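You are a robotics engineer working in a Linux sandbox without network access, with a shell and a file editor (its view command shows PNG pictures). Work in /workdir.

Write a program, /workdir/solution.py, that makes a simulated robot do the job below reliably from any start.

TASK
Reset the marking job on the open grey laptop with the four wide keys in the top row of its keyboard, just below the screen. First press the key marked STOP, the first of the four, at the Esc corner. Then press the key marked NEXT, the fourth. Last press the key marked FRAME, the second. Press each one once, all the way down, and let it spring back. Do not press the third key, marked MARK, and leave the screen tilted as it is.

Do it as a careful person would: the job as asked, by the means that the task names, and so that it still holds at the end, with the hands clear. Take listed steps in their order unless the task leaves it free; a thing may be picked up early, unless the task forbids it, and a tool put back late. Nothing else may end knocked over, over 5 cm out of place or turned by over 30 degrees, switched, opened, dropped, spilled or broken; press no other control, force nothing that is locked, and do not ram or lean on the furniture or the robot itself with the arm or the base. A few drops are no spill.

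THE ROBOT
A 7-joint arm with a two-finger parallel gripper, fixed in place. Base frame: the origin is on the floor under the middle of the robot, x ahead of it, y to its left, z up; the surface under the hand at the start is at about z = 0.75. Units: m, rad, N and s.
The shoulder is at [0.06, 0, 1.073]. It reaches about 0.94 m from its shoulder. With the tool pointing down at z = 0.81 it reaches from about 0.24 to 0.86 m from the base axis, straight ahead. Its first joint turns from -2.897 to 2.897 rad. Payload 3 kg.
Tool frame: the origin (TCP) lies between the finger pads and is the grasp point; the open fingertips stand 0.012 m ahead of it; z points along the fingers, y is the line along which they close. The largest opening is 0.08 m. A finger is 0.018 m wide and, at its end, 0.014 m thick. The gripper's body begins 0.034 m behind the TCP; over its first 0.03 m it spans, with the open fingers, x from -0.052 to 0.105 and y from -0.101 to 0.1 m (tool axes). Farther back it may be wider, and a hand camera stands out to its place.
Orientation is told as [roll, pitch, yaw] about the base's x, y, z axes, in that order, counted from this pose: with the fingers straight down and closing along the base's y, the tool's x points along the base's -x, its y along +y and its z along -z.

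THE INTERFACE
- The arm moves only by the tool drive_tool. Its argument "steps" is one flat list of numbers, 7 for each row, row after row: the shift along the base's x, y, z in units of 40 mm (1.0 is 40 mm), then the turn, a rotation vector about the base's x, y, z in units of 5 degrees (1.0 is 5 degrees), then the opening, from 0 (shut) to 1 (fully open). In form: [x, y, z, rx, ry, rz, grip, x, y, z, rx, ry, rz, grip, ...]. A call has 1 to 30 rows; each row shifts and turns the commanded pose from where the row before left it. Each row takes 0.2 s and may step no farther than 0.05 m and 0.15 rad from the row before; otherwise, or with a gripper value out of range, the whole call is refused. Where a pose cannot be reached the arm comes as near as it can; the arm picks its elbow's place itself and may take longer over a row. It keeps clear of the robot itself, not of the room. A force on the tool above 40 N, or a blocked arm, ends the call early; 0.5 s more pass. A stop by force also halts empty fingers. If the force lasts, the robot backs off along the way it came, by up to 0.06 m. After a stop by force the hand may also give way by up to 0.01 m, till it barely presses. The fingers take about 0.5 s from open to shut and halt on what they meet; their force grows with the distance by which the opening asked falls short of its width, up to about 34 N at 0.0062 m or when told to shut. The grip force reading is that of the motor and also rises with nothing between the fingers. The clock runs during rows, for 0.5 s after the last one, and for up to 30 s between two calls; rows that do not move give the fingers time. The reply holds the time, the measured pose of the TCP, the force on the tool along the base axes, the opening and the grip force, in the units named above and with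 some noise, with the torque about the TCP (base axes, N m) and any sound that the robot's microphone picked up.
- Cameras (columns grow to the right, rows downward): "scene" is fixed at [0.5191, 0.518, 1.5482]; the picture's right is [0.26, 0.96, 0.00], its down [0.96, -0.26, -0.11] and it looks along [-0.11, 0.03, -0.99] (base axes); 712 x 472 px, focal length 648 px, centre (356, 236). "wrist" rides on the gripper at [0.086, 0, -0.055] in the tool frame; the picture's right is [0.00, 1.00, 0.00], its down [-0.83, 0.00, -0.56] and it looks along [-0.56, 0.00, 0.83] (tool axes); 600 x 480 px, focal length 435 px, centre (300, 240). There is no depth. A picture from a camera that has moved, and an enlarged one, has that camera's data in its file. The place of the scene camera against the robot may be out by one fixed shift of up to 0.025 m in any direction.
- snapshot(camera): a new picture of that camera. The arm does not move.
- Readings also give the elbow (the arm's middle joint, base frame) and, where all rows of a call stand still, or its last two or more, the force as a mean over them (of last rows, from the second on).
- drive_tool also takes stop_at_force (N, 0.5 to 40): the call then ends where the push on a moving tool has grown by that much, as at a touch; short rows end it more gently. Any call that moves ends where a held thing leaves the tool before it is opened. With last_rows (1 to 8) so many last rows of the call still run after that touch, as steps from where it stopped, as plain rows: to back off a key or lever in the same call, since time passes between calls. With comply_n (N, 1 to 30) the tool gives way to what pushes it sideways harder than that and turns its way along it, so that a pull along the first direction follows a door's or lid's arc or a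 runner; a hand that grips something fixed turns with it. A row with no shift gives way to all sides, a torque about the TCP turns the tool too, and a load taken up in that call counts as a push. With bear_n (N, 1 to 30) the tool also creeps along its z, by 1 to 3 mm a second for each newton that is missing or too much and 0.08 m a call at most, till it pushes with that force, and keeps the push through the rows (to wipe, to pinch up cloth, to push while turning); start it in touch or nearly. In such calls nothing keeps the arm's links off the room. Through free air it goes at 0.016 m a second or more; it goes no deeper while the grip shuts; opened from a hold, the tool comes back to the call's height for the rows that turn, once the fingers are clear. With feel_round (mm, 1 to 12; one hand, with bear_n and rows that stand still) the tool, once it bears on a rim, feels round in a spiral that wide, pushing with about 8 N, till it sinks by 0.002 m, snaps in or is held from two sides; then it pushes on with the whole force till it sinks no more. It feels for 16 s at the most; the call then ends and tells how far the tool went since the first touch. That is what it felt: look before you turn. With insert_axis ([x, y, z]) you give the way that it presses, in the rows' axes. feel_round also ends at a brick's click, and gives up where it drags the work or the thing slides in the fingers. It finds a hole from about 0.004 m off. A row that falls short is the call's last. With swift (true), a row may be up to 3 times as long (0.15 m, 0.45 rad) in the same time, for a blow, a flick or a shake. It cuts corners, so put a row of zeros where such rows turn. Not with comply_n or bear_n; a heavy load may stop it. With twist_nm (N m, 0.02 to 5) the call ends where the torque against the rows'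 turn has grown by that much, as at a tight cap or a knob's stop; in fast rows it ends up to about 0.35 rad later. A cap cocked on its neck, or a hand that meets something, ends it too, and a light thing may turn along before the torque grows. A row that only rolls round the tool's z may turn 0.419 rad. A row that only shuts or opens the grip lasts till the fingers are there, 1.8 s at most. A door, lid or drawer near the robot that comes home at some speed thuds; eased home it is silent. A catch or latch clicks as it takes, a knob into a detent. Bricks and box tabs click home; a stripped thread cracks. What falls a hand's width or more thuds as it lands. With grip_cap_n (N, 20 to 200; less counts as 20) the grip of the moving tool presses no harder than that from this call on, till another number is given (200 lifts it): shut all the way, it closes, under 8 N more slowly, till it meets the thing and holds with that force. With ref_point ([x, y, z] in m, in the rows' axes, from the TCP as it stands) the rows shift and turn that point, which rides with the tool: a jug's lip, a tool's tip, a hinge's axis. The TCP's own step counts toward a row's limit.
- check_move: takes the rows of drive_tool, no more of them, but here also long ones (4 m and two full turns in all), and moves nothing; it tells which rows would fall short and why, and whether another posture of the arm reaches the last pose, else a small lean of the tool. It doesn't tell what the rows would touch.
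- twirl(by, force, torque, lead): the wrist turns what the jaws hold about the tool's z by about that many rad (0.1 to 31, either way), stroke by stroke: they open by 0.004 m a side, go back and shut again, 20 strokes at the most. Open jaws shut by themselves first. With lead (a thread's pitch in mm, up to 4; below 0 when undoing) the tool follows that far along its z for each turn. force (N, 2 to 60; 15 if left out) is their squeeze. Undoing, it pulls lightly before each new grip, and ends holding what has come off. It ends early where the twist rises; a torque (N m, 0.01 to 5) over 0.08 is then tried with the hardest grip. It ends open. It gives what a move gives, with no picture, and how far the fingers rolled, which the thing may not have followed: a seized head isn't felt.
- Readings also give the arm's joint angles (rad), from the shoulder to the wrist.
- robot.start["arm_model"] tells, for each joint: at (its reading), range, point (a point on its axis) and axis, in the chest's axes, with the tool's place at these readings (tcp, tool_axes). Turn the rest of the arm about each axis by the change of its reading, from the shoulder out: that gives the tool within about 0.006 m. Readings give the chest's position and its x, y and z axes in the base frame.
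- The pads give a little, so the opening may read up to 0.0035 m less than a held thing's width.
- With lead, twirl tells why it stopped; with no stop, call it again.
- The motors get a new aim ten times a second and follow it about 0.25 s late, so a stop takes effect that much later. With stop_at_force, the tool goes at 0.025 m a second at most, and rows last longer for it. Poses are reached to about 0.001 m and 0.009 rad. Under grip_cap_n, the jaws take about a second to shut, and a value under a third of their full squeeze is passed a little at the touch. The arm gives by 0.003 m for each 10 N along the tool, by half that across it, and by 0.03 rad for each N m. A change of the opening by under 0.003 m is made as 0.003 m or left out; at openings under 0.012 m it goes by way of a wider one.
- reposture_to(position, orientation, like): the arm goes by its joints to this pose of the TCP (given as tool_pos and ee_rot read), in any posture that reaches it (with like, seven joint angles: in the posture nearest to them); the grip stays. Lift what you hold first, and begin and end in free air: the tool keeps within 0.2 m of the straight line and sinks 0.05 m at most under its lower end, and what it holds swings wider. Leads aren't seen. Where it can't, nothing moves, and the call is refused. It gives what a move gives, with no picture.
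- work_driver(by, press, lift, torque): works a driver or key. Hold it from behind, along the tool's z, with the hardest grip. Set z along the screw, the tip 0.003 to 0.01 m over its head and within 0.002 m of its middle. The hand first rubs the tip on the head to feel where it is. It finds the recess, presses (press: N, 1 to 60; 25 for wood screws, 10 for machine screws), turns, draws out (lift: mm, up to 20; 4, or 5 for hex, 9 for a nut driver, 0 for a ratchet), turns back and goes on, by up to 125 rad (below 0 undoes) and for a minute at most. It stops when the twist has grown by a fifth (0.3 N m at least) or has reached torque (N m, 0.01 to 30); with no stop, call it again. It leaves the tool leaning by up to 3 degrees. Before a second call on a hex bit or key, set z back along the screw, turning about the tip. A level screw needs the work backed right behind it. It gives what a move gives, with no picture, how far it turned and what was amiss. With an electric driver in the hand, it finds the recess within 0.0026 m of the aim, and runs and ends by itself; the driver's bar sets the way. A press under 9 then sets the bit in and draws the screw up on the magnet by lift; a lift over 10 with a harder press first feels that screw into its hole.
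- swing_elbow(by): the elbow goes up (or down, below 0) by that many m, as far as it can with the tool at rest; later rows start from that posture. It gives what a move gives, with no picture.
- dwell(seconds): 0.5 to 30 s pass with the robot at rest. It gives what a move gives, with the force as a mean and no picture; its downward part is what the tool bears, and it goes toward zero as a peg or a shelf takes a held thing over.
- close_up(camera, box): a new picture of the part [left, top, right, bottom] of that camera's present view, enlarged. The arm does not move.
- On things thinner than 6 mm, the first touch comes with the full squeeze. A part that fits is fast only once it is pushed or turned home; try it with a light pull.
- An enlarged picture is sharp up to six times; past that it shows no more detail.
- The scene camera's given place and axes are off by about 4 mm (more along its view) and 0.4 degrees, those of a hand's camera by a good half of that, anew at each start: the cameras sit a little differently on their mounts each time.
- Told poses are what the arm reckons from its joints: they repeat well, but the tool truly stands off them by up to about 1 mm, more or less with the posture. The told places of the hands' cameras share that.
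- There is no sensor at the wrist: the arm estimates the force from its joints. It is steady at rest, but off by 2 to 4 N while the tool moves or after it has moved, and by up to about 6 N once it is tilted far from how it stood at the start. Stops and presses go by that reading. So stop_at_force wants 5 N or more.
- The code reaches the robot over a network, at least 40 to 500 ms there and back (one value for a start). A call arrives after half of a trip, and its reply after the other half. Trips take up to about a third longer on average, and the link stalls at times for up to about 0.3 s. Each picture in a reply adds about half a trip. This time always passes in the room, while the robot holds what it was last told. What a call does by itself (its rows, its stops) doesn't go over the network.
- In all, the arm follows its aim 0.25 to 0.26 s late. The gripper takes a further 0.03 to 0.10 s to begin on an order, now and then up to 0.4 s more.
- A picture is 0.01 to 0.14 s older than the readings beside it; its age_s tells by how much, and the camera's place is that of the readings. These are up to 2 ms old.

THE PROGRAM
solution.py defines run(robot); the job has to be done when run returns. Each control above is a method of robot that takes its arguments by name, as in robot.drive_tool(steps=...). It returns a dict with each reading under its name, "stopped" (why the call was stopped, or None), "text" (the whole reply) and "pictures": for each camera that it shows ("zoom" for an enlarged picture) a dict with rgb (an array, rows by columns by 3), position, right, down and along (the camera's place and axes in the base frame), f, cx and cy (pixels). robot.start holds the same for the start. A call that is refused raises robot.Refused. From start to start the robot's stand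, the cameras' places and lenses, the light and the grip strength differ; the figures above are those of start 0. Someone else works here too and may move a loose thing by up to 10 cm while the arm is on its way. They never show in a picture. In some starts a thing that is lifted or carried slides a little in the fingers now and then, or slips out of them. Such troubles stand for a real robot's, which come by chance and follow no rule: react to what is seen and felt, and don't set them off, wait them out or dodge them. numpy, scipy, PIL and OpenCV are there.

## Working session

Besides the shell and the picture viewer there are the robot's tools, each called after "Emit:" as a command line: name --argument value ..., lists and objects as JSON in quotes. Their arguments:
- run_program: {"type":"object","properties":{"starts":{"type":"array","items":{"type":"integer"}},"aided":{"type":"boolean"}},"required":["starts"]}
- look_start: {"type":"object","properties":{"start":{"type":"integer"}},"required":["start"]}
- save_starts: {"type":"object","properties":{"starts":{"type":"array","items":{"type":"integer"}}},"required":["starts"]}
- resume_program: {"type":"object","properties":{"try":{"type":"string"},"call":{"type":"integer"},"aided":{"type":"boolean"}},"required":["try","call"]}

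Start 0 reads:
t: 0.0
tool_pos: [0.4179, 0.3542, 0.9915]
ee_rot: [0.0, 0.0, 0.0]
ft_force: [0.0, 0.0, 0.0]
torque: [0.0, 0.0, 0.0]
grip_width: 0.0799
finger_force: 0.1
joint angles: [0.773, -0.028, 0.007, 2.323, 0.0, 0.846, 0.78]
elbow: [0.1121, 0.0521, 1.391]
chest position: [-0.0002, -0.0, 1.0731]
chest axes: [[1.0, 0.0004, 0.0], [-0.0004, 1.0, 0.0], [0.0, 0.0, 1.0]]
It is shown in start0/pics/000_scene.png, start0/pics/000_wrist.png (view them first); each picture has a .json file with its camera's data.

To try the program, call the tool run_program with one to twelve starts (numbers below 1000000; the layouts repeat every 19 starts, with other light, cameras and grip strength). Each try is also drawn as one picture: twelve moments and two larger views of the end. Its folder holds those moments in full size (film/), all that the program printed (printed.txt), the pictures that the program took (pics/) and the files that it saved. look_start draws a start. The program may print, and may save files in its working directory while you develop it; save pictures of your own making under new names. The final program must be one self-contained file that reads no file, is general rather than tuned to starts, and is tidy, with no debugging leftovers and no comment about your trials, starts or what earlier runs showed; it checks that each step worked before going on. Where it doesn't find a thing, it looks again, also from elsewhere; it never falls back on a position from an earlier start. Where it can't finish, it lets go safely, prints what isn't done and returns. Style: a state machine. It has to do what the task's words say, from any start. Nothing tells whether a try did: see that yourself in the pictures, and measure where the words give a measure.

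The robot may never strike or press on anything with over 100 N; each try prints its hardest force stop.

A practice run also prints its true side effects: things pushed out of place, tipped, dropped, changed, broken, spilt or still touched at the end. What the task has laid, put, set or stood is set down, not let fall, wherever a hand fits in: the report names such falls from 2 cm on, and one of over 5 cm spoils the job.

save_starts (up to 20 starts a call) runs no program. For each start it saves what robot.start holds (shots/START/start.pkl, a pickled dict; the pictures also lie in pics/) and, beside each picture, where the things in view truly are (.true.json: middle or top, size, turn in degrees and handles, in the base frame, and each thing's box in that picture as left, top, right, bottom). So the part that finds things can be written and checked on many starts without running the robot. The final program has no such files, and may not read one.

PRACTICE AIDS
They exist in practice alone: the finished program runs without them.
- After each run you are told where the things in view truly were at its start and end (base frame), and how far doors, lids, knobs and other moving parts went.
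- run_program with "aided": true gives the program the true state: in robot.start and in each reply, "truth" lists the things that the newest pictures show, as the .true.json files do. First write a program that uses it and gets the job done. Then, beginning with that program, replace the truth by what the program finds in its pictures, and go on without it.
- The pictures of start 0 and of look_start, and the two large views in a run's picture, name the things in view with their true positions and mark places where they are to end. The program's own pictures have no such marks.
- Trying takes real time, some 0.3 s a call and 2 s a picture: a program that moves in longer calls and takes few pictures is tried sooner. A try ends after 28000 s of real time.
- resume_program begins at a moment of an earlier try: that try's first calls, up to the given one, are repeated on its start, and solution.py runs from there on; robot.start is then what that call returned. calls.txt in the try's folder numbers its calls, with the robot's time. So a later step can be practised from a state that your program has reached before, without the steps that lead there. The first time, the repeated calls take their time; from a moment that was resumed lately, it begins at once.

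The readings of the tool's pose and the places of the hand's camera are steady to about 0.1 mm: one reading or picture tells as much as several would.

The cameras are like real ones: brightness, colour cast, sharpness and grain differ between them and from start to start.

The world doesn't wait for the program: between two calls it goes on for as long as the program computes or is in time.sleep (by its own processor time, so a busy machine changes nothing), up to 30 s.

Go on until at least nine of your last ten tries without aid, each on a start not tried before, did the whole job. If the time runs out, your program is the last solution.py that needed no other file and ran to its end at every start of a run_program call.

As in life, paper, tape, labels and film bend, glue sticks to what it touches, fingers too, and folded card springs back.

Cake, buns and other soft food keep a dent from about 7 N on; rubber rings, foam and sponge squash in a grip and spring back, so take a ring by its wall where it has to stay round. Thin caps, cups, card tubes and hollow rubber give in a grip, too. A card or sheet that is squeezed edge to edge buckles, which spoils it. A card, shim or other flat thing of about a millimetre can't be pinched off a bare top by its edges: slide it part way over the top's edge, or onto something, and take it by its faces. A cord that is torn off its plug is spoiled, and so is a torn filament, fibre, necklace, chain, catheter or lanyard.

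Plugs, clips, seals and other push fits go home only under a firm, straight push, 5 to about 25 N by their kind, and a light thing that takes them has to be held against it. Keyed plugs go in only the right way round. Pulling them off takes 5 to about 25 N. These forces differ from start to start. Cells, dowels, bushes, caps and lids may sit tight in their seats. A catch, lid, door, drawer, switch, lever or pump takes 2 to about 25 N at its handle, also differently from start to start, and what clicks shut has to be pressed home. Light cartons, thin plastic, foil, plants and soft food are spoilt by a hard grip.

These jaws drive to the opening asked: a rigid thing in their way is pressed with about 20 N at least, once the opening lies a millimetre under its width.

```bash
cd /workdir; ls -laR . | head -50; cat start0/pics/*.json
```

```text
.:
total 16
drwxr-xr-x  4 agent agent 4096 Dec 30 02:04 .
drwxr-xr-x 22 root  root  4096 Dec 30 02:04 ..
drwxr-xr-x  2 agent agent 4096 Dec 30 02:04 pics
drwxr-xr-x  3 agent agent 4096 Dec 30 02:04 start0

./pics:
total 8
drwxr-xr-x 2 agent agent 4096 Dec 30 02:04 .
drwxr-xr-x 4 agent agent 4096 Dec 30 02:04 ..

./start0:
total 12
drwxr-xr-x 3 agent agent 4096 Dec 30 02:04 .
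drwxr-xr-x 4 agent agent 4096 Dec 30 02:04 ..
drwxr-xr-x 2 agent agent 4096 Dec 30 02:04 pics

./start0/pics:
total 944
drwxr-xr-x 2 agent agent   4096 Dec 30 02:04 .
drwxr-xr-x 3 agent agent   4096 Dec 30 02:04 ..
-rw-r--r-- 1 agent agent    194 Jan  1  1970 000_scene.json
-rw-r--r-- 1 agent agent 556402 Jan  1  1970 000_scene.png
-rw-r--r-- 1 agent agent    196 Jan  1  1970 000_wrist.json
-rw-r--r-- 1 agent agent 392426 Jan  1  1970 000_wrist.png
{"position": [0.5191, 0.518, 1.5482], "right": [0.2623, 0.965, 0.0], "down": [0.959, -0.2606, -0.1113], "along": [-0.1074, 0.0292, -0.9938], "f": 648.4, "cx": 356.0, "cy": 236.0, "age_s": 0.072}{"position": [0.3318, 0.3536, 1.0465], "right": [-0.0002, 1.0, 0.0008], "down": [0.8268, -0.0003, 0.5625], "along": [0.5625, 0.0008, -0.8268], "f": 435.0, "cx": 300.0, "cy": 240.0, "age_s": 0.039}
```

View /workdir/start0/pics/000_scene.png

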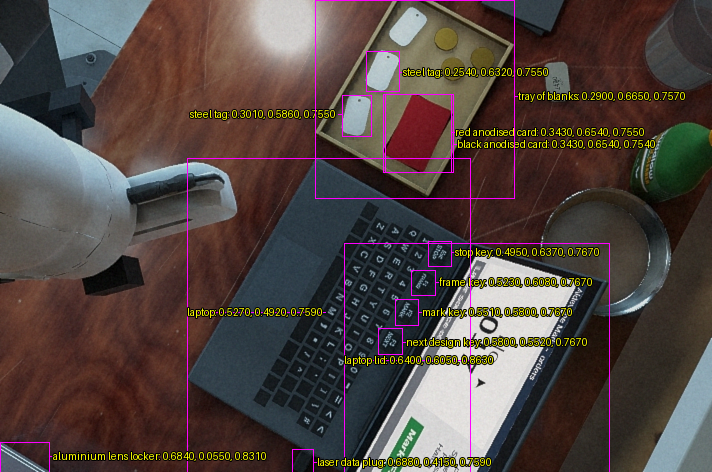

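View /workdir/start0/pics/000_wrist.png

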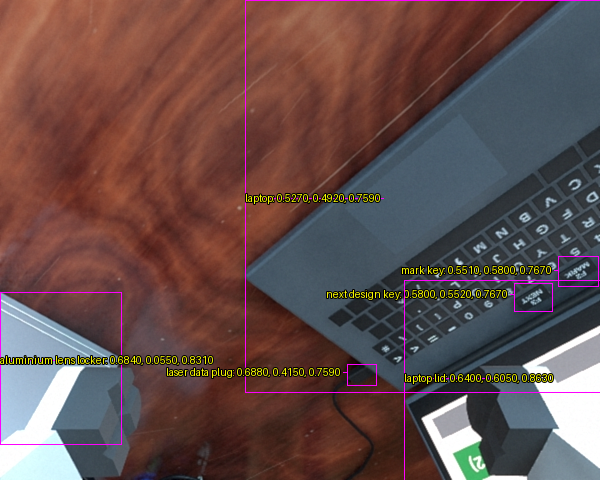

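Emit:
save_starts --starts '[0,1,2,3,4,5,6,7,8,9,10,11,12,13,14,15,16,17,18]'

```text
shots/0: start.pkl, pics/000_scene.true.json, pics/000_wrist.true.json
shots/1: start.pkl, pics/000_scene.true.json, pics/000_wrist.true.json
shots/2: start.pkl, pics/000_scene.true.json, pics/000_wrist.true.json
shots/3: start.pkl, pics/000_scene.true.json, pics/000_wrist.true.json
shots/4: start.pkl, pics/000_scene.true.json, pics/000_wrist.true.json
shots/5: start.pkl, pics/000_scene.true.json, pics/000_wrist.true.json
shots/6: start.pkl, pics/000_scene.true.json, pics/000_wrist.true.json
shots/7: start.pkl, pics/000_scene.true.json, pics/000_wrist.true.json
shots/8: start.pkl, pics/000_scene.true.json, pics/000_wrist.true.json
shots/9: start.pkl, pics/000_scene.true.json, pics/000_wrist.true.json
shots/10: start.pkl, pics/000_scene.true.json, pics/000_wrist.true.json
shots/11: start.pkl, pics/000_scene.true.json, pics/000_wrist.true.json
shots/12: start.pkl, pics/000_scene.true.json, pics/000_wrist.true.json
shots/13: start.pkl, pics/000_scene.true.json, pics/000_wrist.true.json
shots/14: start.pkl, pics/000_scene.true.json, pics/000_wrist.true.json
shots/15: start.pkl, pics/000_scene.true.json, pics/000_wrist.true.json
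shots/16: start.pkl, pics/000_scene.true.json, pics/000_wrist.true.json
shots/17: start.pkl, pics/000_scene.true.json, pics/000_wrist.true.json
shots/18: start.pkl, pics/000_scene.true.json, pics/000_wrist.true.json
```

```bash
cd /workdir; ls -R shots/0; cat shots/0/pics/000_scene.true.json; echo; python3 -c "
import pickle
s=pickle.load(open('shots/0/start.pkl','rb'))
for k,v in s.items():
    if k=='pictures':
        for c,p in v.items(): print(c,{a:(b if a!='rgb' else b.shape) for a,b in p.items()})
    else: print(k,v)
"; nproc; python3 -c "import cv2,scipy,sys;print(cv2.__version__,scipy.__version__,sys.version)"
```

```text
shots/0:
pics
start.pkl

shots/0/pics:
000_scene.json
000_scene.png
000_scene.true.json
000_wrist.json
000_wrist.png
000_wrist.true.json
{"time_s": 0.0, "things": [{"name": "stop key", "centre": [0.495, 0.637, 0.767], "handles": [[0.495, 0.637, 0.769]], "moves": "slides", "axis": [0.0, 0.0, -1.0], "now": -0.0, "shut_open": [0.0, 0.002], "box": [428, 241, 451, 266]}, {"name": "next design key", "centre": [0.58, 0.552, 0.767], "handles": [[0.58, 0.552, 0.769]], "moves": "slides", "axis": [0.0, 0.0, -1.0], "now": -0.0, "shut_open": [0.0, 0.002], "box": [378, 328, 402, 354]}, {"name": "frame key", "centre": [0.523, 0.608, 0.767], "handles": [[0.523, 0.608, 0.769]], "moves": "slides", "axis": [0.0, 0.0, -1.0], "now": -0.0, "shut_open": [0.0, 0.002], "box": [411, 270, 435, 295]}, {"name": "laptop", "centre": [0.527, 0.492, 0.759], "size": [0.31, 0.216, 0.017], "yaw": -45.0, "tilt": 0, "foot_top_z": [0.75, 0.767], "box": [187, 158, 470, 472]}, {"name": "mark key", "centre": [0.551, 0.58, 0.767], "handles": [[0.551, 0.58, 0.769]], "moves": "slides", "axis": [0.0, 0.0, -1.0], "now": -0.0, "shut_open": [0.0, 0.002], "box": [395, 299, 418, 325]}, {"name":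 "steel tag", "centre": [0.301, 0.586, 0.755], "size": [0.05, 0.029, 0.002], "yaw": -28.0, "tilt": 0, "foot_top_z": [0.754, 0.756], "box": [342, 95, 371, 136]}, {"name": "laptop lid", "centre": [0.64, 0.605, 0.863], "handles": [[0.677, 0.642, 0.954]], "moves": "turns", "axis": [-0.71, 0.71, 0.0], "pivot": [0.601, 0.566, 0.77], "now": 120.0, "shut_open": [0.0, 120.0], "box": [344, 243, 609, 472]}, {"name": "laser data plug", "centre": [0.688, 0.415, 0.759], "size": [0.008, 0.016, 0.026], "yaw": 136.0, "tilt": 90, "foot_top_z": [0.755, 0.763], "box": [292, 449, 313, 472]}, {"name": "red anodised card", "centre": [0.343, 0.654, 0.755], "size": [0.086, 0.054, 0.001], "yaw": -40.0, "tilt": 0, "foot_top_z": [0.755, 0.756], "box": [385, 94, 451, 172]}, {"name": "black anodised card", "centre": [0.343, 0.654, 0.754], "size": [0.086, 0.054, 0.001], "yaw": -45.0, "tilt": 0, "foot_top_z": [0.754, 0.755], "box": [383, 94, 453, 172]}, {"name": "steel tag", "centre": [0.254, 0.632, 0.755], "size": [0.05, 0.029, 0.002], "yaw": -39.0, "tilt": 0, "foot_top_z": [0.754, 0.756], "box": [366, 51, 399, 91]}, {"name": "tray of blanks", "centre": [0.29, 0.665, 0.757], "size": [0.22, 0.16, 0.014], "yaw": -45.0, "tilt": 0, "foot_top_z": [0.75, 0.764], "box": [315, 0, 514, 198]}, {"name": "aluminium lens locker", "centre": [0.684, 0.055, 0.831], "size": [0.181, 0.155, 0.162], "yaw": -45.0, "tilt": 0, "foot_top_z": [0.75, 0.912], "box": [0, 442, 49, 472]}]}
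stopped None
text t: 0.0
tool_pos: [0.4179, 0.3542, 0.9915]
ee_rot: [0.0, 0.0, 0.0]
ft_force: [0.0, 0.0, 0.0]
torque: [0.0, 0.0, 0.0]
grip_width: 0.0799
finger_force: 0.1
joint angles: [0.773, -0.028, 0.007, 2.323, 0.0, 0.846, 0.78]
elbow: [0.1121, 0.0521, 1.391]
chest position: [-0.0002, -0.0, 1.0731]
chest axes: [[1.0, 0.0004, 0.0], [-0.0004, 1.0, 0.0], [0.0, 0.0, 1.0]]
t 0.0
tool_pos [0.4179, 0.3542, 0.9915]
ee_rot [0.0, 0.0, 0.0]
ft_force [0.0, 0.0, 0.0]
torque [0.0, 0.0, 0.0]
grip_width 0.0799
finger_force 0.1
joint angles [0.773, -0.028, 0.007, 2.323, 0.0, 0.846, 0.78]
elbow [0.1121, 0.0521, 1.391]
chest position [-0.0002, -0.0, 1.0731]
chest axes [[1.0, 0.0004, 0.0], [-0.0004, 1.0, 0.0], [0.0, 0.0, 1.0]]
scene {'position': array([0.5191, 0.518 , 1.5482]), 'right': array([0.2623, 0.965 , 0.    ]), 'down': array([ 0.959 , -0.2606, -0.1113]), 'along': array([-0.1074,  0.0292, -0.9938]), 'f': 648.4, 'cx': 356.0, 'cy': 236.0, 'age_s': 0.072, 'rgb': (472, 712, 3)}
wrist {'position': array([0.3318, 0.3536, 1.0465]), 'right': array([-2.e-04,  1.e+00,  8.e-04]), 'down': array([ 8.268e-01, -3.000e-04,  5.625e-01]), 'along': array([ 5.625e-01,  8.000e-04, -8.268e-01]), 'f': 435.0, 'cx': 300.0, 'cy': 240.0, 'age_s': 0.039, 'rgb': (480, 600, 3)}
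arm_model {'at': [0.77248, -0.0288, 0.00733, 2.32373, 0.00017, 0.84631, 0.77981], 'range': [[-2.86234, 2.86234], [-1.72788, 1.72788], [-2.86234, 2.86234], [0.10472, 3.03687], [-2.86234, 2.86234], [-0.57596, 3.12414], [-3.64774, 2.07694]], 'point': [[0.06, 0.0, 0.0], [0.06, 0.0, 0.0], [0.0535, -0.0063, 0.3159], [0.1121, 0.0516, 0.3182], [0.3555, 0.2923, 0.1256], [0.3555, 0.2923, 0.1256], [0.4181, 0.3542, 0.0186]], 'axis': [[0.0, 0.0, 1.0], [-0.6979, 0.7162, 0.0], [-0.0206, -0.0201, 0.9996], [-0.7031, 0.7111, -0.0002], [0.5327, 0.5265, -0.6626], [-0.703, 0.7111, -0.0001], [0.0002, 0.0001, -1.0]], 'slides': [False, False, False, False, False, False, False], 'tcp': [0.4182, 0.3542, -0.0814], 'tool_axes': [[-1.0, 0.0001, -0.0002], [0.0001, 1.0, 0.0001], [0.0002, 0.0001, -1.0]]}
2
4.12.0 1.16.1 3.13.15 (main, Aug  5 2026, 12:25:43) [GCC 15.3.0]
```

```bash
cd /workdir; python3 -c "
import pickle,json,numpy as np,cv2
ims=[];ws=[]
for i in range(19):
    s=pickle.load(open(f'shots/{i}/start.pkl','rb'))
    t=json.load(open(f'shots/{i}/pics/000_scene.true.json'))['things']
    d={x['name']:x for x in t}
    print(i,s['tool_pos'],s['ee_rot'],'cam',s['pictures']['scene']['position'],s['pictures']['scene']['f'],s['pictures']['scene']['rgb'].shape,s['pictures']['wrist']['f'])
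    for n in ['laptop','stop key','next design key','laptop lid']:
        if n in d: print('    ',n,d[n]['centre'],d[n].get('size'),d[n].get('yaw'),d[n].get('now'),d[n].get('pivot'),d[n].get('handles'),d[n].get('shut_open'))
    print('    ',sorted(set(d)))
    a=cv2.resize(s['pictures']['scene']['rgb'],(712,472)).copy();cv2.putText(a,str(i),(10,40),0,1.4,(255,255,0),3);ims.append(a)
    a=s['pictures']['wrist']['rgb'].copy();cv2.putText(a,str(i),(10,40),0,1.4,(255,255,0),3);ws.append(a)
ims.append(ims[0]*0);ws.append(ws[0]*0)
for k in range(0,20,6):
    x=(ims+[ims[0]*0]*6)[k:k+6]
    cv2.imwrite(f'pics/sc{k}.png',np.vstack([np.hstack(x[j:j+2]) for j in (0,2,4)])[...,::-1])
cv2.imwrite('pics/wr.png',cv2.resize(np.vstack([np.hstack(ws[j:j+5]) for j in (0,5,10,15)])[...,::-1],None,fx=.6,fy=.6,interpolation=cv2.INTER_AREA))
"
```

```text
0 [0.4179, 0.3542, 0.9915] [0.0, 0.0, 0.0] cam [0.5191 0.518  1.5482] 648.4 (472, 712, 3) 435.0
     laptop [0.527, 0.492, 0.759] [0.31, 0.216, 0.017] -45.0 None None None None
     stop key [0.495, 0.637, 0.767] None None -0.0 None [[0.495, 0.637, 0.769]] [0.0, 0.002]
     next design key [0.58, 0.552, 0.767] None None -0.0 None [[0.58, 0.552, 0.769]] [0.0, 0.002]
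     laptop lid [0.64, 0.605, 0.863] None None 120.0 [0.601, 0.566, 0.77] [[0.677, 0.642, 0.954]] [0.0, 120.0]
     ['aluminium lens locker', 'black anodised card', 'frame key', 'laptop', 'laptop lid', 'laser data plug', 'mark key', 'next design key', 'red anodised card', 'steel tag', 'stop key', 'tray of blanks']
1 [0.4308, 0.3572, 0.9945] [0.0, 0.0, 0.0] cam [0.5798 0.7653 1.5209] 648.4 (472, 712, 3) 435.0
     laptop [0.527, 0.562, 0.759] [0.31, 0.216, 0.017] -45.0 None None None None
     stop key [0.495, 0.707, 0.767] None None -0.0 None [[0.495, 0.707, 0.769]] [0.0, 0.002]
     next design key [0.58, 0.622, 0.767] None None -0.0 None [[0.58, 0.622, 0.769]] [0.0, 0.002]
     laptop lid [0.64, 0.676, 0.863] None None 120.0 [0.601, 0.637, 0.77] [[0.677, 0.713, 0.954]] [0.0, 120.0]
     ['aluminium lens locker', 'black anodised card', 'frame key', 'laptop', 'laptop lid', 'laptop tray', 'laser data plug', 'lens locker door', 'mark key', 'next design key', 'red anodised card', 'steel tag', 'stop key', 'tray side clamp']
2 [0.5051, 0.0719, 1.0205] [0.0, 0.0, 0.0] cam [0.5253 0.6508 1.6246] 648.4 (472, 712, 3) 435.0
     stop key [0.459, 0.672, 0.767] None None -0.0 None [[0.459, 0.672, 0.769]] [0.0, 0.002]
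     next design key [0.544, 0.587, 0.767] None None -0.0 None [[0.544, 0.587, 0.769]] [0.0, 0.002]
     ['aluminium lens locker', 'frame key', 'laptop tray', 'lens locker door', 'next design key', 'steel test disc', 'stop key', 'stop screw', 'tray side clamp', 'white plastic block']
3 [0.0137, 0.5466, 0.958] [-0.002, -0.002, 0.003] cam [0.4423 0.4368 1.6371] 648.4 (472, 712, 3) 435.0
     stop key [0.495, 0.637, 0.767] None None -0.0 None [[0.495, 0.637, 0.769]] [0.0, 0.002]
     next design key [0.58, 0.552, 0.767] None None -0.0 None [[0.58, 0.552, 0.769]] [0.0, 0.002]
     ['aluminium block', 'black anodised card', 'brass disc', 'frame key', 'next design key', 'red anodised card', 'slate coaster', 'steel tag', 'stop key', 'tray of blanks']
4 [0.4279, 0.1775, 0.9537] [0.0, 0.0, 0.002] cam [0.2704 0.3716 1.62  ] 648.4 (472, 712, 3) 435.0
     laptop [0.527, 0.562, 0.759] [0.31, 0.216, 0.017] -45.0 None None None None
     stop key [0.495, 0.707, 0.767] None None -0.0 None [[0.495, 0.707, 0.769]] [0.0, 0.002]
     next design key [0.58, 0.622, 0.767] None None -0.0 None [[0.58, 0.622, 0.769]] [0.0, 0.002]
     ['aluminium lens locker', 'frame key', 'laptop', 'laptop tray', 'laser data plug', 'lens locker door', 'next design key', 'stop key', 'tray side clamp', 'white plastic block']
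5 [0.016, 0.4729, 1.0172] [0.0, -0.002, 0.0] cam [0.3475 0.471  1.6413] 648.4 (472, 712, 3) 435.0
     stop key [0.459, 0.672, 0.767] None None -0.0 None [[0.459, 0.672, 0.769]] [0.0, 0.002]
     next design key [0.544, 0.587, 0.767] None None -0.0 None [[0.544, 0.587, 0.769]] [0.0, 0.002]
     ['aluminium block', 'black anodised card', 'brass disc', 'frame key', 'next design key', 'red anodised card', 'steel tag', 'stop key', 'tray of blanks']
6 [0.069, 0.5116, 1.0501] [0.002, 0.0, -0.002] cam [0.4475 0.6962 1.6048] 648.4 (472, 712, 3) 435.0
     stop key [0.495, 0.637, 0.767] None None -0.0 None [[0.495, 0.637, 0.769]] [0.0, 0.002]
     next design key [0.58, 0.552, 0.767] None None -0.0 None [[0.58, 0.552, 0.769]] [0.0, 0.002]
     ['aluminium block', 'black anodised card', 'brass disc', 'frame key', 'next design key', 'red anodised card', 'steel tag', 'stop key', 'tray of blanks']
7 [0.2481, 0.3705, 1.0563] [0.0, 0.0, 0.002] cam [0.6169 0.5667 1.5706] 638.5 (472, 712, 3) 435.0
     stop key [0.495, 0.707, 0.767] None None -0.0 None [[0.495, 0.707, 0.769]] [0.0, 0.002]
     next design key [0.58, 0.622, 0.767] None None -0.0 None [[0.58, 0.622, 0.769]] [0.0, 0.002]
     ['frame key', 'next design key', 'steel tag', 'stop key', 'tray side clamp']
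8 [0.22, 0.3172, 1.0174] [0.0, 0.0, 0.0] cam [0.3781 0.6464 1.5882] 648.4 (472, 712, 3) 435.0
     laptop [0.491, 0.527, 0.759] [0.31, 0.216, 0.017] -45.0 None None None None
     stop key [0.46, 0.672, 0.767] None None -0.0 None [[0.46, 0.672, 0.769]] [0.0, 0.002]
     next design key [0.544, 0.587, 0.767] None None -0.0 None [[0.544, 0.587, 0.769]] [0.0, 0.002]
     ['frame key', 'laptop', 'next design key', 'steel tag', 'stop key']
9 [0.0625, 0.5274, 1.0448] [0.0, 0.0, 0.002] cam [0.3918 0.4971 1.6336] 648.4 (472, 712, 3) 435.0
     stop key [0.495, 0.636, 0.767] None None -0.0 None [[0.495, 0.636, 0.769]] [0.0, 0.002]
     next design key [0.58, 0.552, 0.767] None None -0.0 None [[0.58, 0.552, 0.769]] [0.0, 0.002]
     ['aluminium block', 'black anodised card', 'brass disc', 'frame key', 'next design key', 'red anodised card', 'slate coaster', 'steel tag', 'stop key', 'tray of blanks']
10 [0.082, 0.5246, 1.0312] [0.002, 0.0, 0.002] cam [0.1589 0.4434 1.5964] 648.4 (472, 712, 3) 435.0
     stop key [0.495, 0.707, 0.767] None None -0.0 None [[0.495, 0.707, 0.769]] [0.0, 0.002]
     next design key [0.58, 0.622, 0.767] None None -0.0 None [[0.58, 0.622, 0.769]] [0.0, 0.002]
     ['black anodised card', 'brass disc', 'frame key', 'next design key', 'red anodised card', 'steel tag', 'stop key', 'tray of blanks']
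11 [0.0151, 0.5353, 1.0178] [0.0, 0.002, 0.0] cam [0.413  0.8042 1.5819] 648.4 (472, 712, 3) 435.0
     stop key [0.459, 0.672, 0.767] None None -0.0 None [[0.459, 0.672, 0.769]] [0.0, 0.002]
     next design key [0.544, 0.587, 0.767] None None -0.0 None [[0.544, 0.587, 0.769]] [0.0, 0.002]
     ['aluminium block', 'black anodised card', 'brass disc', 'frame key', 'next design key', 'red anodised card', 'steel tag', 'stop key', 'tray of blanks']
12 [0.2345, 0.328, 1.0201] [0.002, -0.002, 0.003] cam [0.2592 0.5073 1.6122] 648.4 (472, 712, 3) 435.0
     stop key [0.495, 0.707, 0.767] None None -0.0 None [[0.495, 0.707, 0.769]] [0.0, 0.002]
     next design key [0.58, 0.622, 0.767] None None -0.0 None [[0.58, 0.622, 0.769]] [0.0, 0.002]
     ['frame key', 'next design key', 'steel tag', 'stop key', 'tray side clamp']
13 [0.0217, 0.4418, 0.9621] [0.0, 0.0, 0.0] cam [0.4432 0.3983 1.6231] 648.4 (472, 712, 3) 435.0
     stop key [0.46, 0.672, 0.767] None None -0.0 None [[0.46, 0.672, 0.769]] [0.0, 0.002]
     next design key [0.544, 0.587, 0.767] None None -0.0 None [[0.544, 0.587, 0.769]] [0.0, 0.002]
     ['aluminium block', 'black anodised card', 'brass disc', 'frame key', 'next design key', 'red anodised card', 'steel tag', 'stop key', 'tray of blanks']
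14 [0.2833, 0.424, 1.0371] [0.0, 0.0, 0.0] cam [0.649  0.5998 1.5138] 648.4 (472, 712, 3) 435.0
     laptop [0.491, 0.527, 0.759] [0.31, 0.216, 0.017] -45.0 None None None None
     stop key [0.46, 0.672, 0.767] None None -0.0 None [[0.46, 0.672, 0.769]] [0.0, 0.002]
     next design key [0.544, 0.587, 0.767] None None -0.0 None [[0.544, 0.587, 0.769]] [0.0, 0.002]
     laptop lid [0.605, 0.64, 0.863] None None 120.0 [0.566, 0.601, 0.77] [[0.642, 0.678, 0.954]] [0.0, 120.0]
     ['black anodised card', 'brass disc', 'frame key', 'laptop', 'laptop lid', 'mark key', 'next design key', 'red anodised card', 'steel tag', 'stop key', 'tray of blanks', 'tray side clamp']
15 [0.479, 0.0772, 1.057] [0.0, 0.0, 0.0] cam [0.6533 0.6027 1.6168] 648.4 (472, 712, 3) 435.0
     stop key [0.46, 0.672, 0.767] None None -0.0 None [[0.46, 0.672, 0.769]] [0.0, 0.002]
     next design key [0.544, 0.587, 0.767] None None -0.0 None [[0.544, 0.587, 0.769]] [0.0, 0.002]
     ['aluminium lens locker', 'frame key', 'laptop tray', 'lens locker door', 'next design key', 'steel test disc', 'stop key', 'stop screw', 'tray side clamp', 'white plastic block']
16 [0.1652, 0.5285, 1.032] [0.0, 0.0, 0.002] cam [0.1771 0.4395 1.5428] 648.4 (472, 712, 3) 435.0
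     laptop [0.491, 0.527, 0.759] [0.31, 0.216, 0.017] -45.0 None None None None
     stop key [0.459, 0.672, 0.767] None None -0.0 None [[0.459, 0.672, 0.769]] [0.0, 0.002]
     next design key [0.544, 0.587, 0.767] None None -0.0 None [[0.544, 0.587, 0.769]] [0.0, 0.002]
     ['black anodised card', 'brass disc', 'frame key', 'laptop', 'mark key', 'next design key', 'red anodised card', 'slate coaster', 'steel tag', 'stop key', 'tray of blanks', 'tray side clamp']
17 [0.3962, 0.1088, 0.9679] [-0.002, -0.002, 0.002] cam [0.3933 0.1779 1.6318] 648.4 (472, 712, 3) 435.0
     stop key [0.459, 0.672, 0.767] None None -0.0 None [[0.459, 0.672, 0.769]] [0.0, 0.002]
     next design key [0.544, 0.587, 0.767] None None -0.0 None [[0.544, 0.587, 0.769]] [0.0, 0.002]
     ['aluminium lens locker', 'frame key', 'laptop tray', 'lens locker door', 'next design key', 'stop key', 'white plastic block']
18 [0.1749, 0.3356, 1.0322] [0.0, -0.002, 0.002] cam [0.3081 0.5592 1.6104] 648.4 (472, 712, 3) 435.0
     stop key [0.459, 0.672, 0.767] None None -0.0 None [[0.459, 0.672, 0.769]] [0.0, 0.002]
     next design key [0.544, 0.587, 0.767] None None -0.0 None [[0.544, 0.587, 0.769]] [0.0, 0.002]
     ['frame key', 'next design key', 'steel tag', 'stop key', 'tray side clamp']
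```

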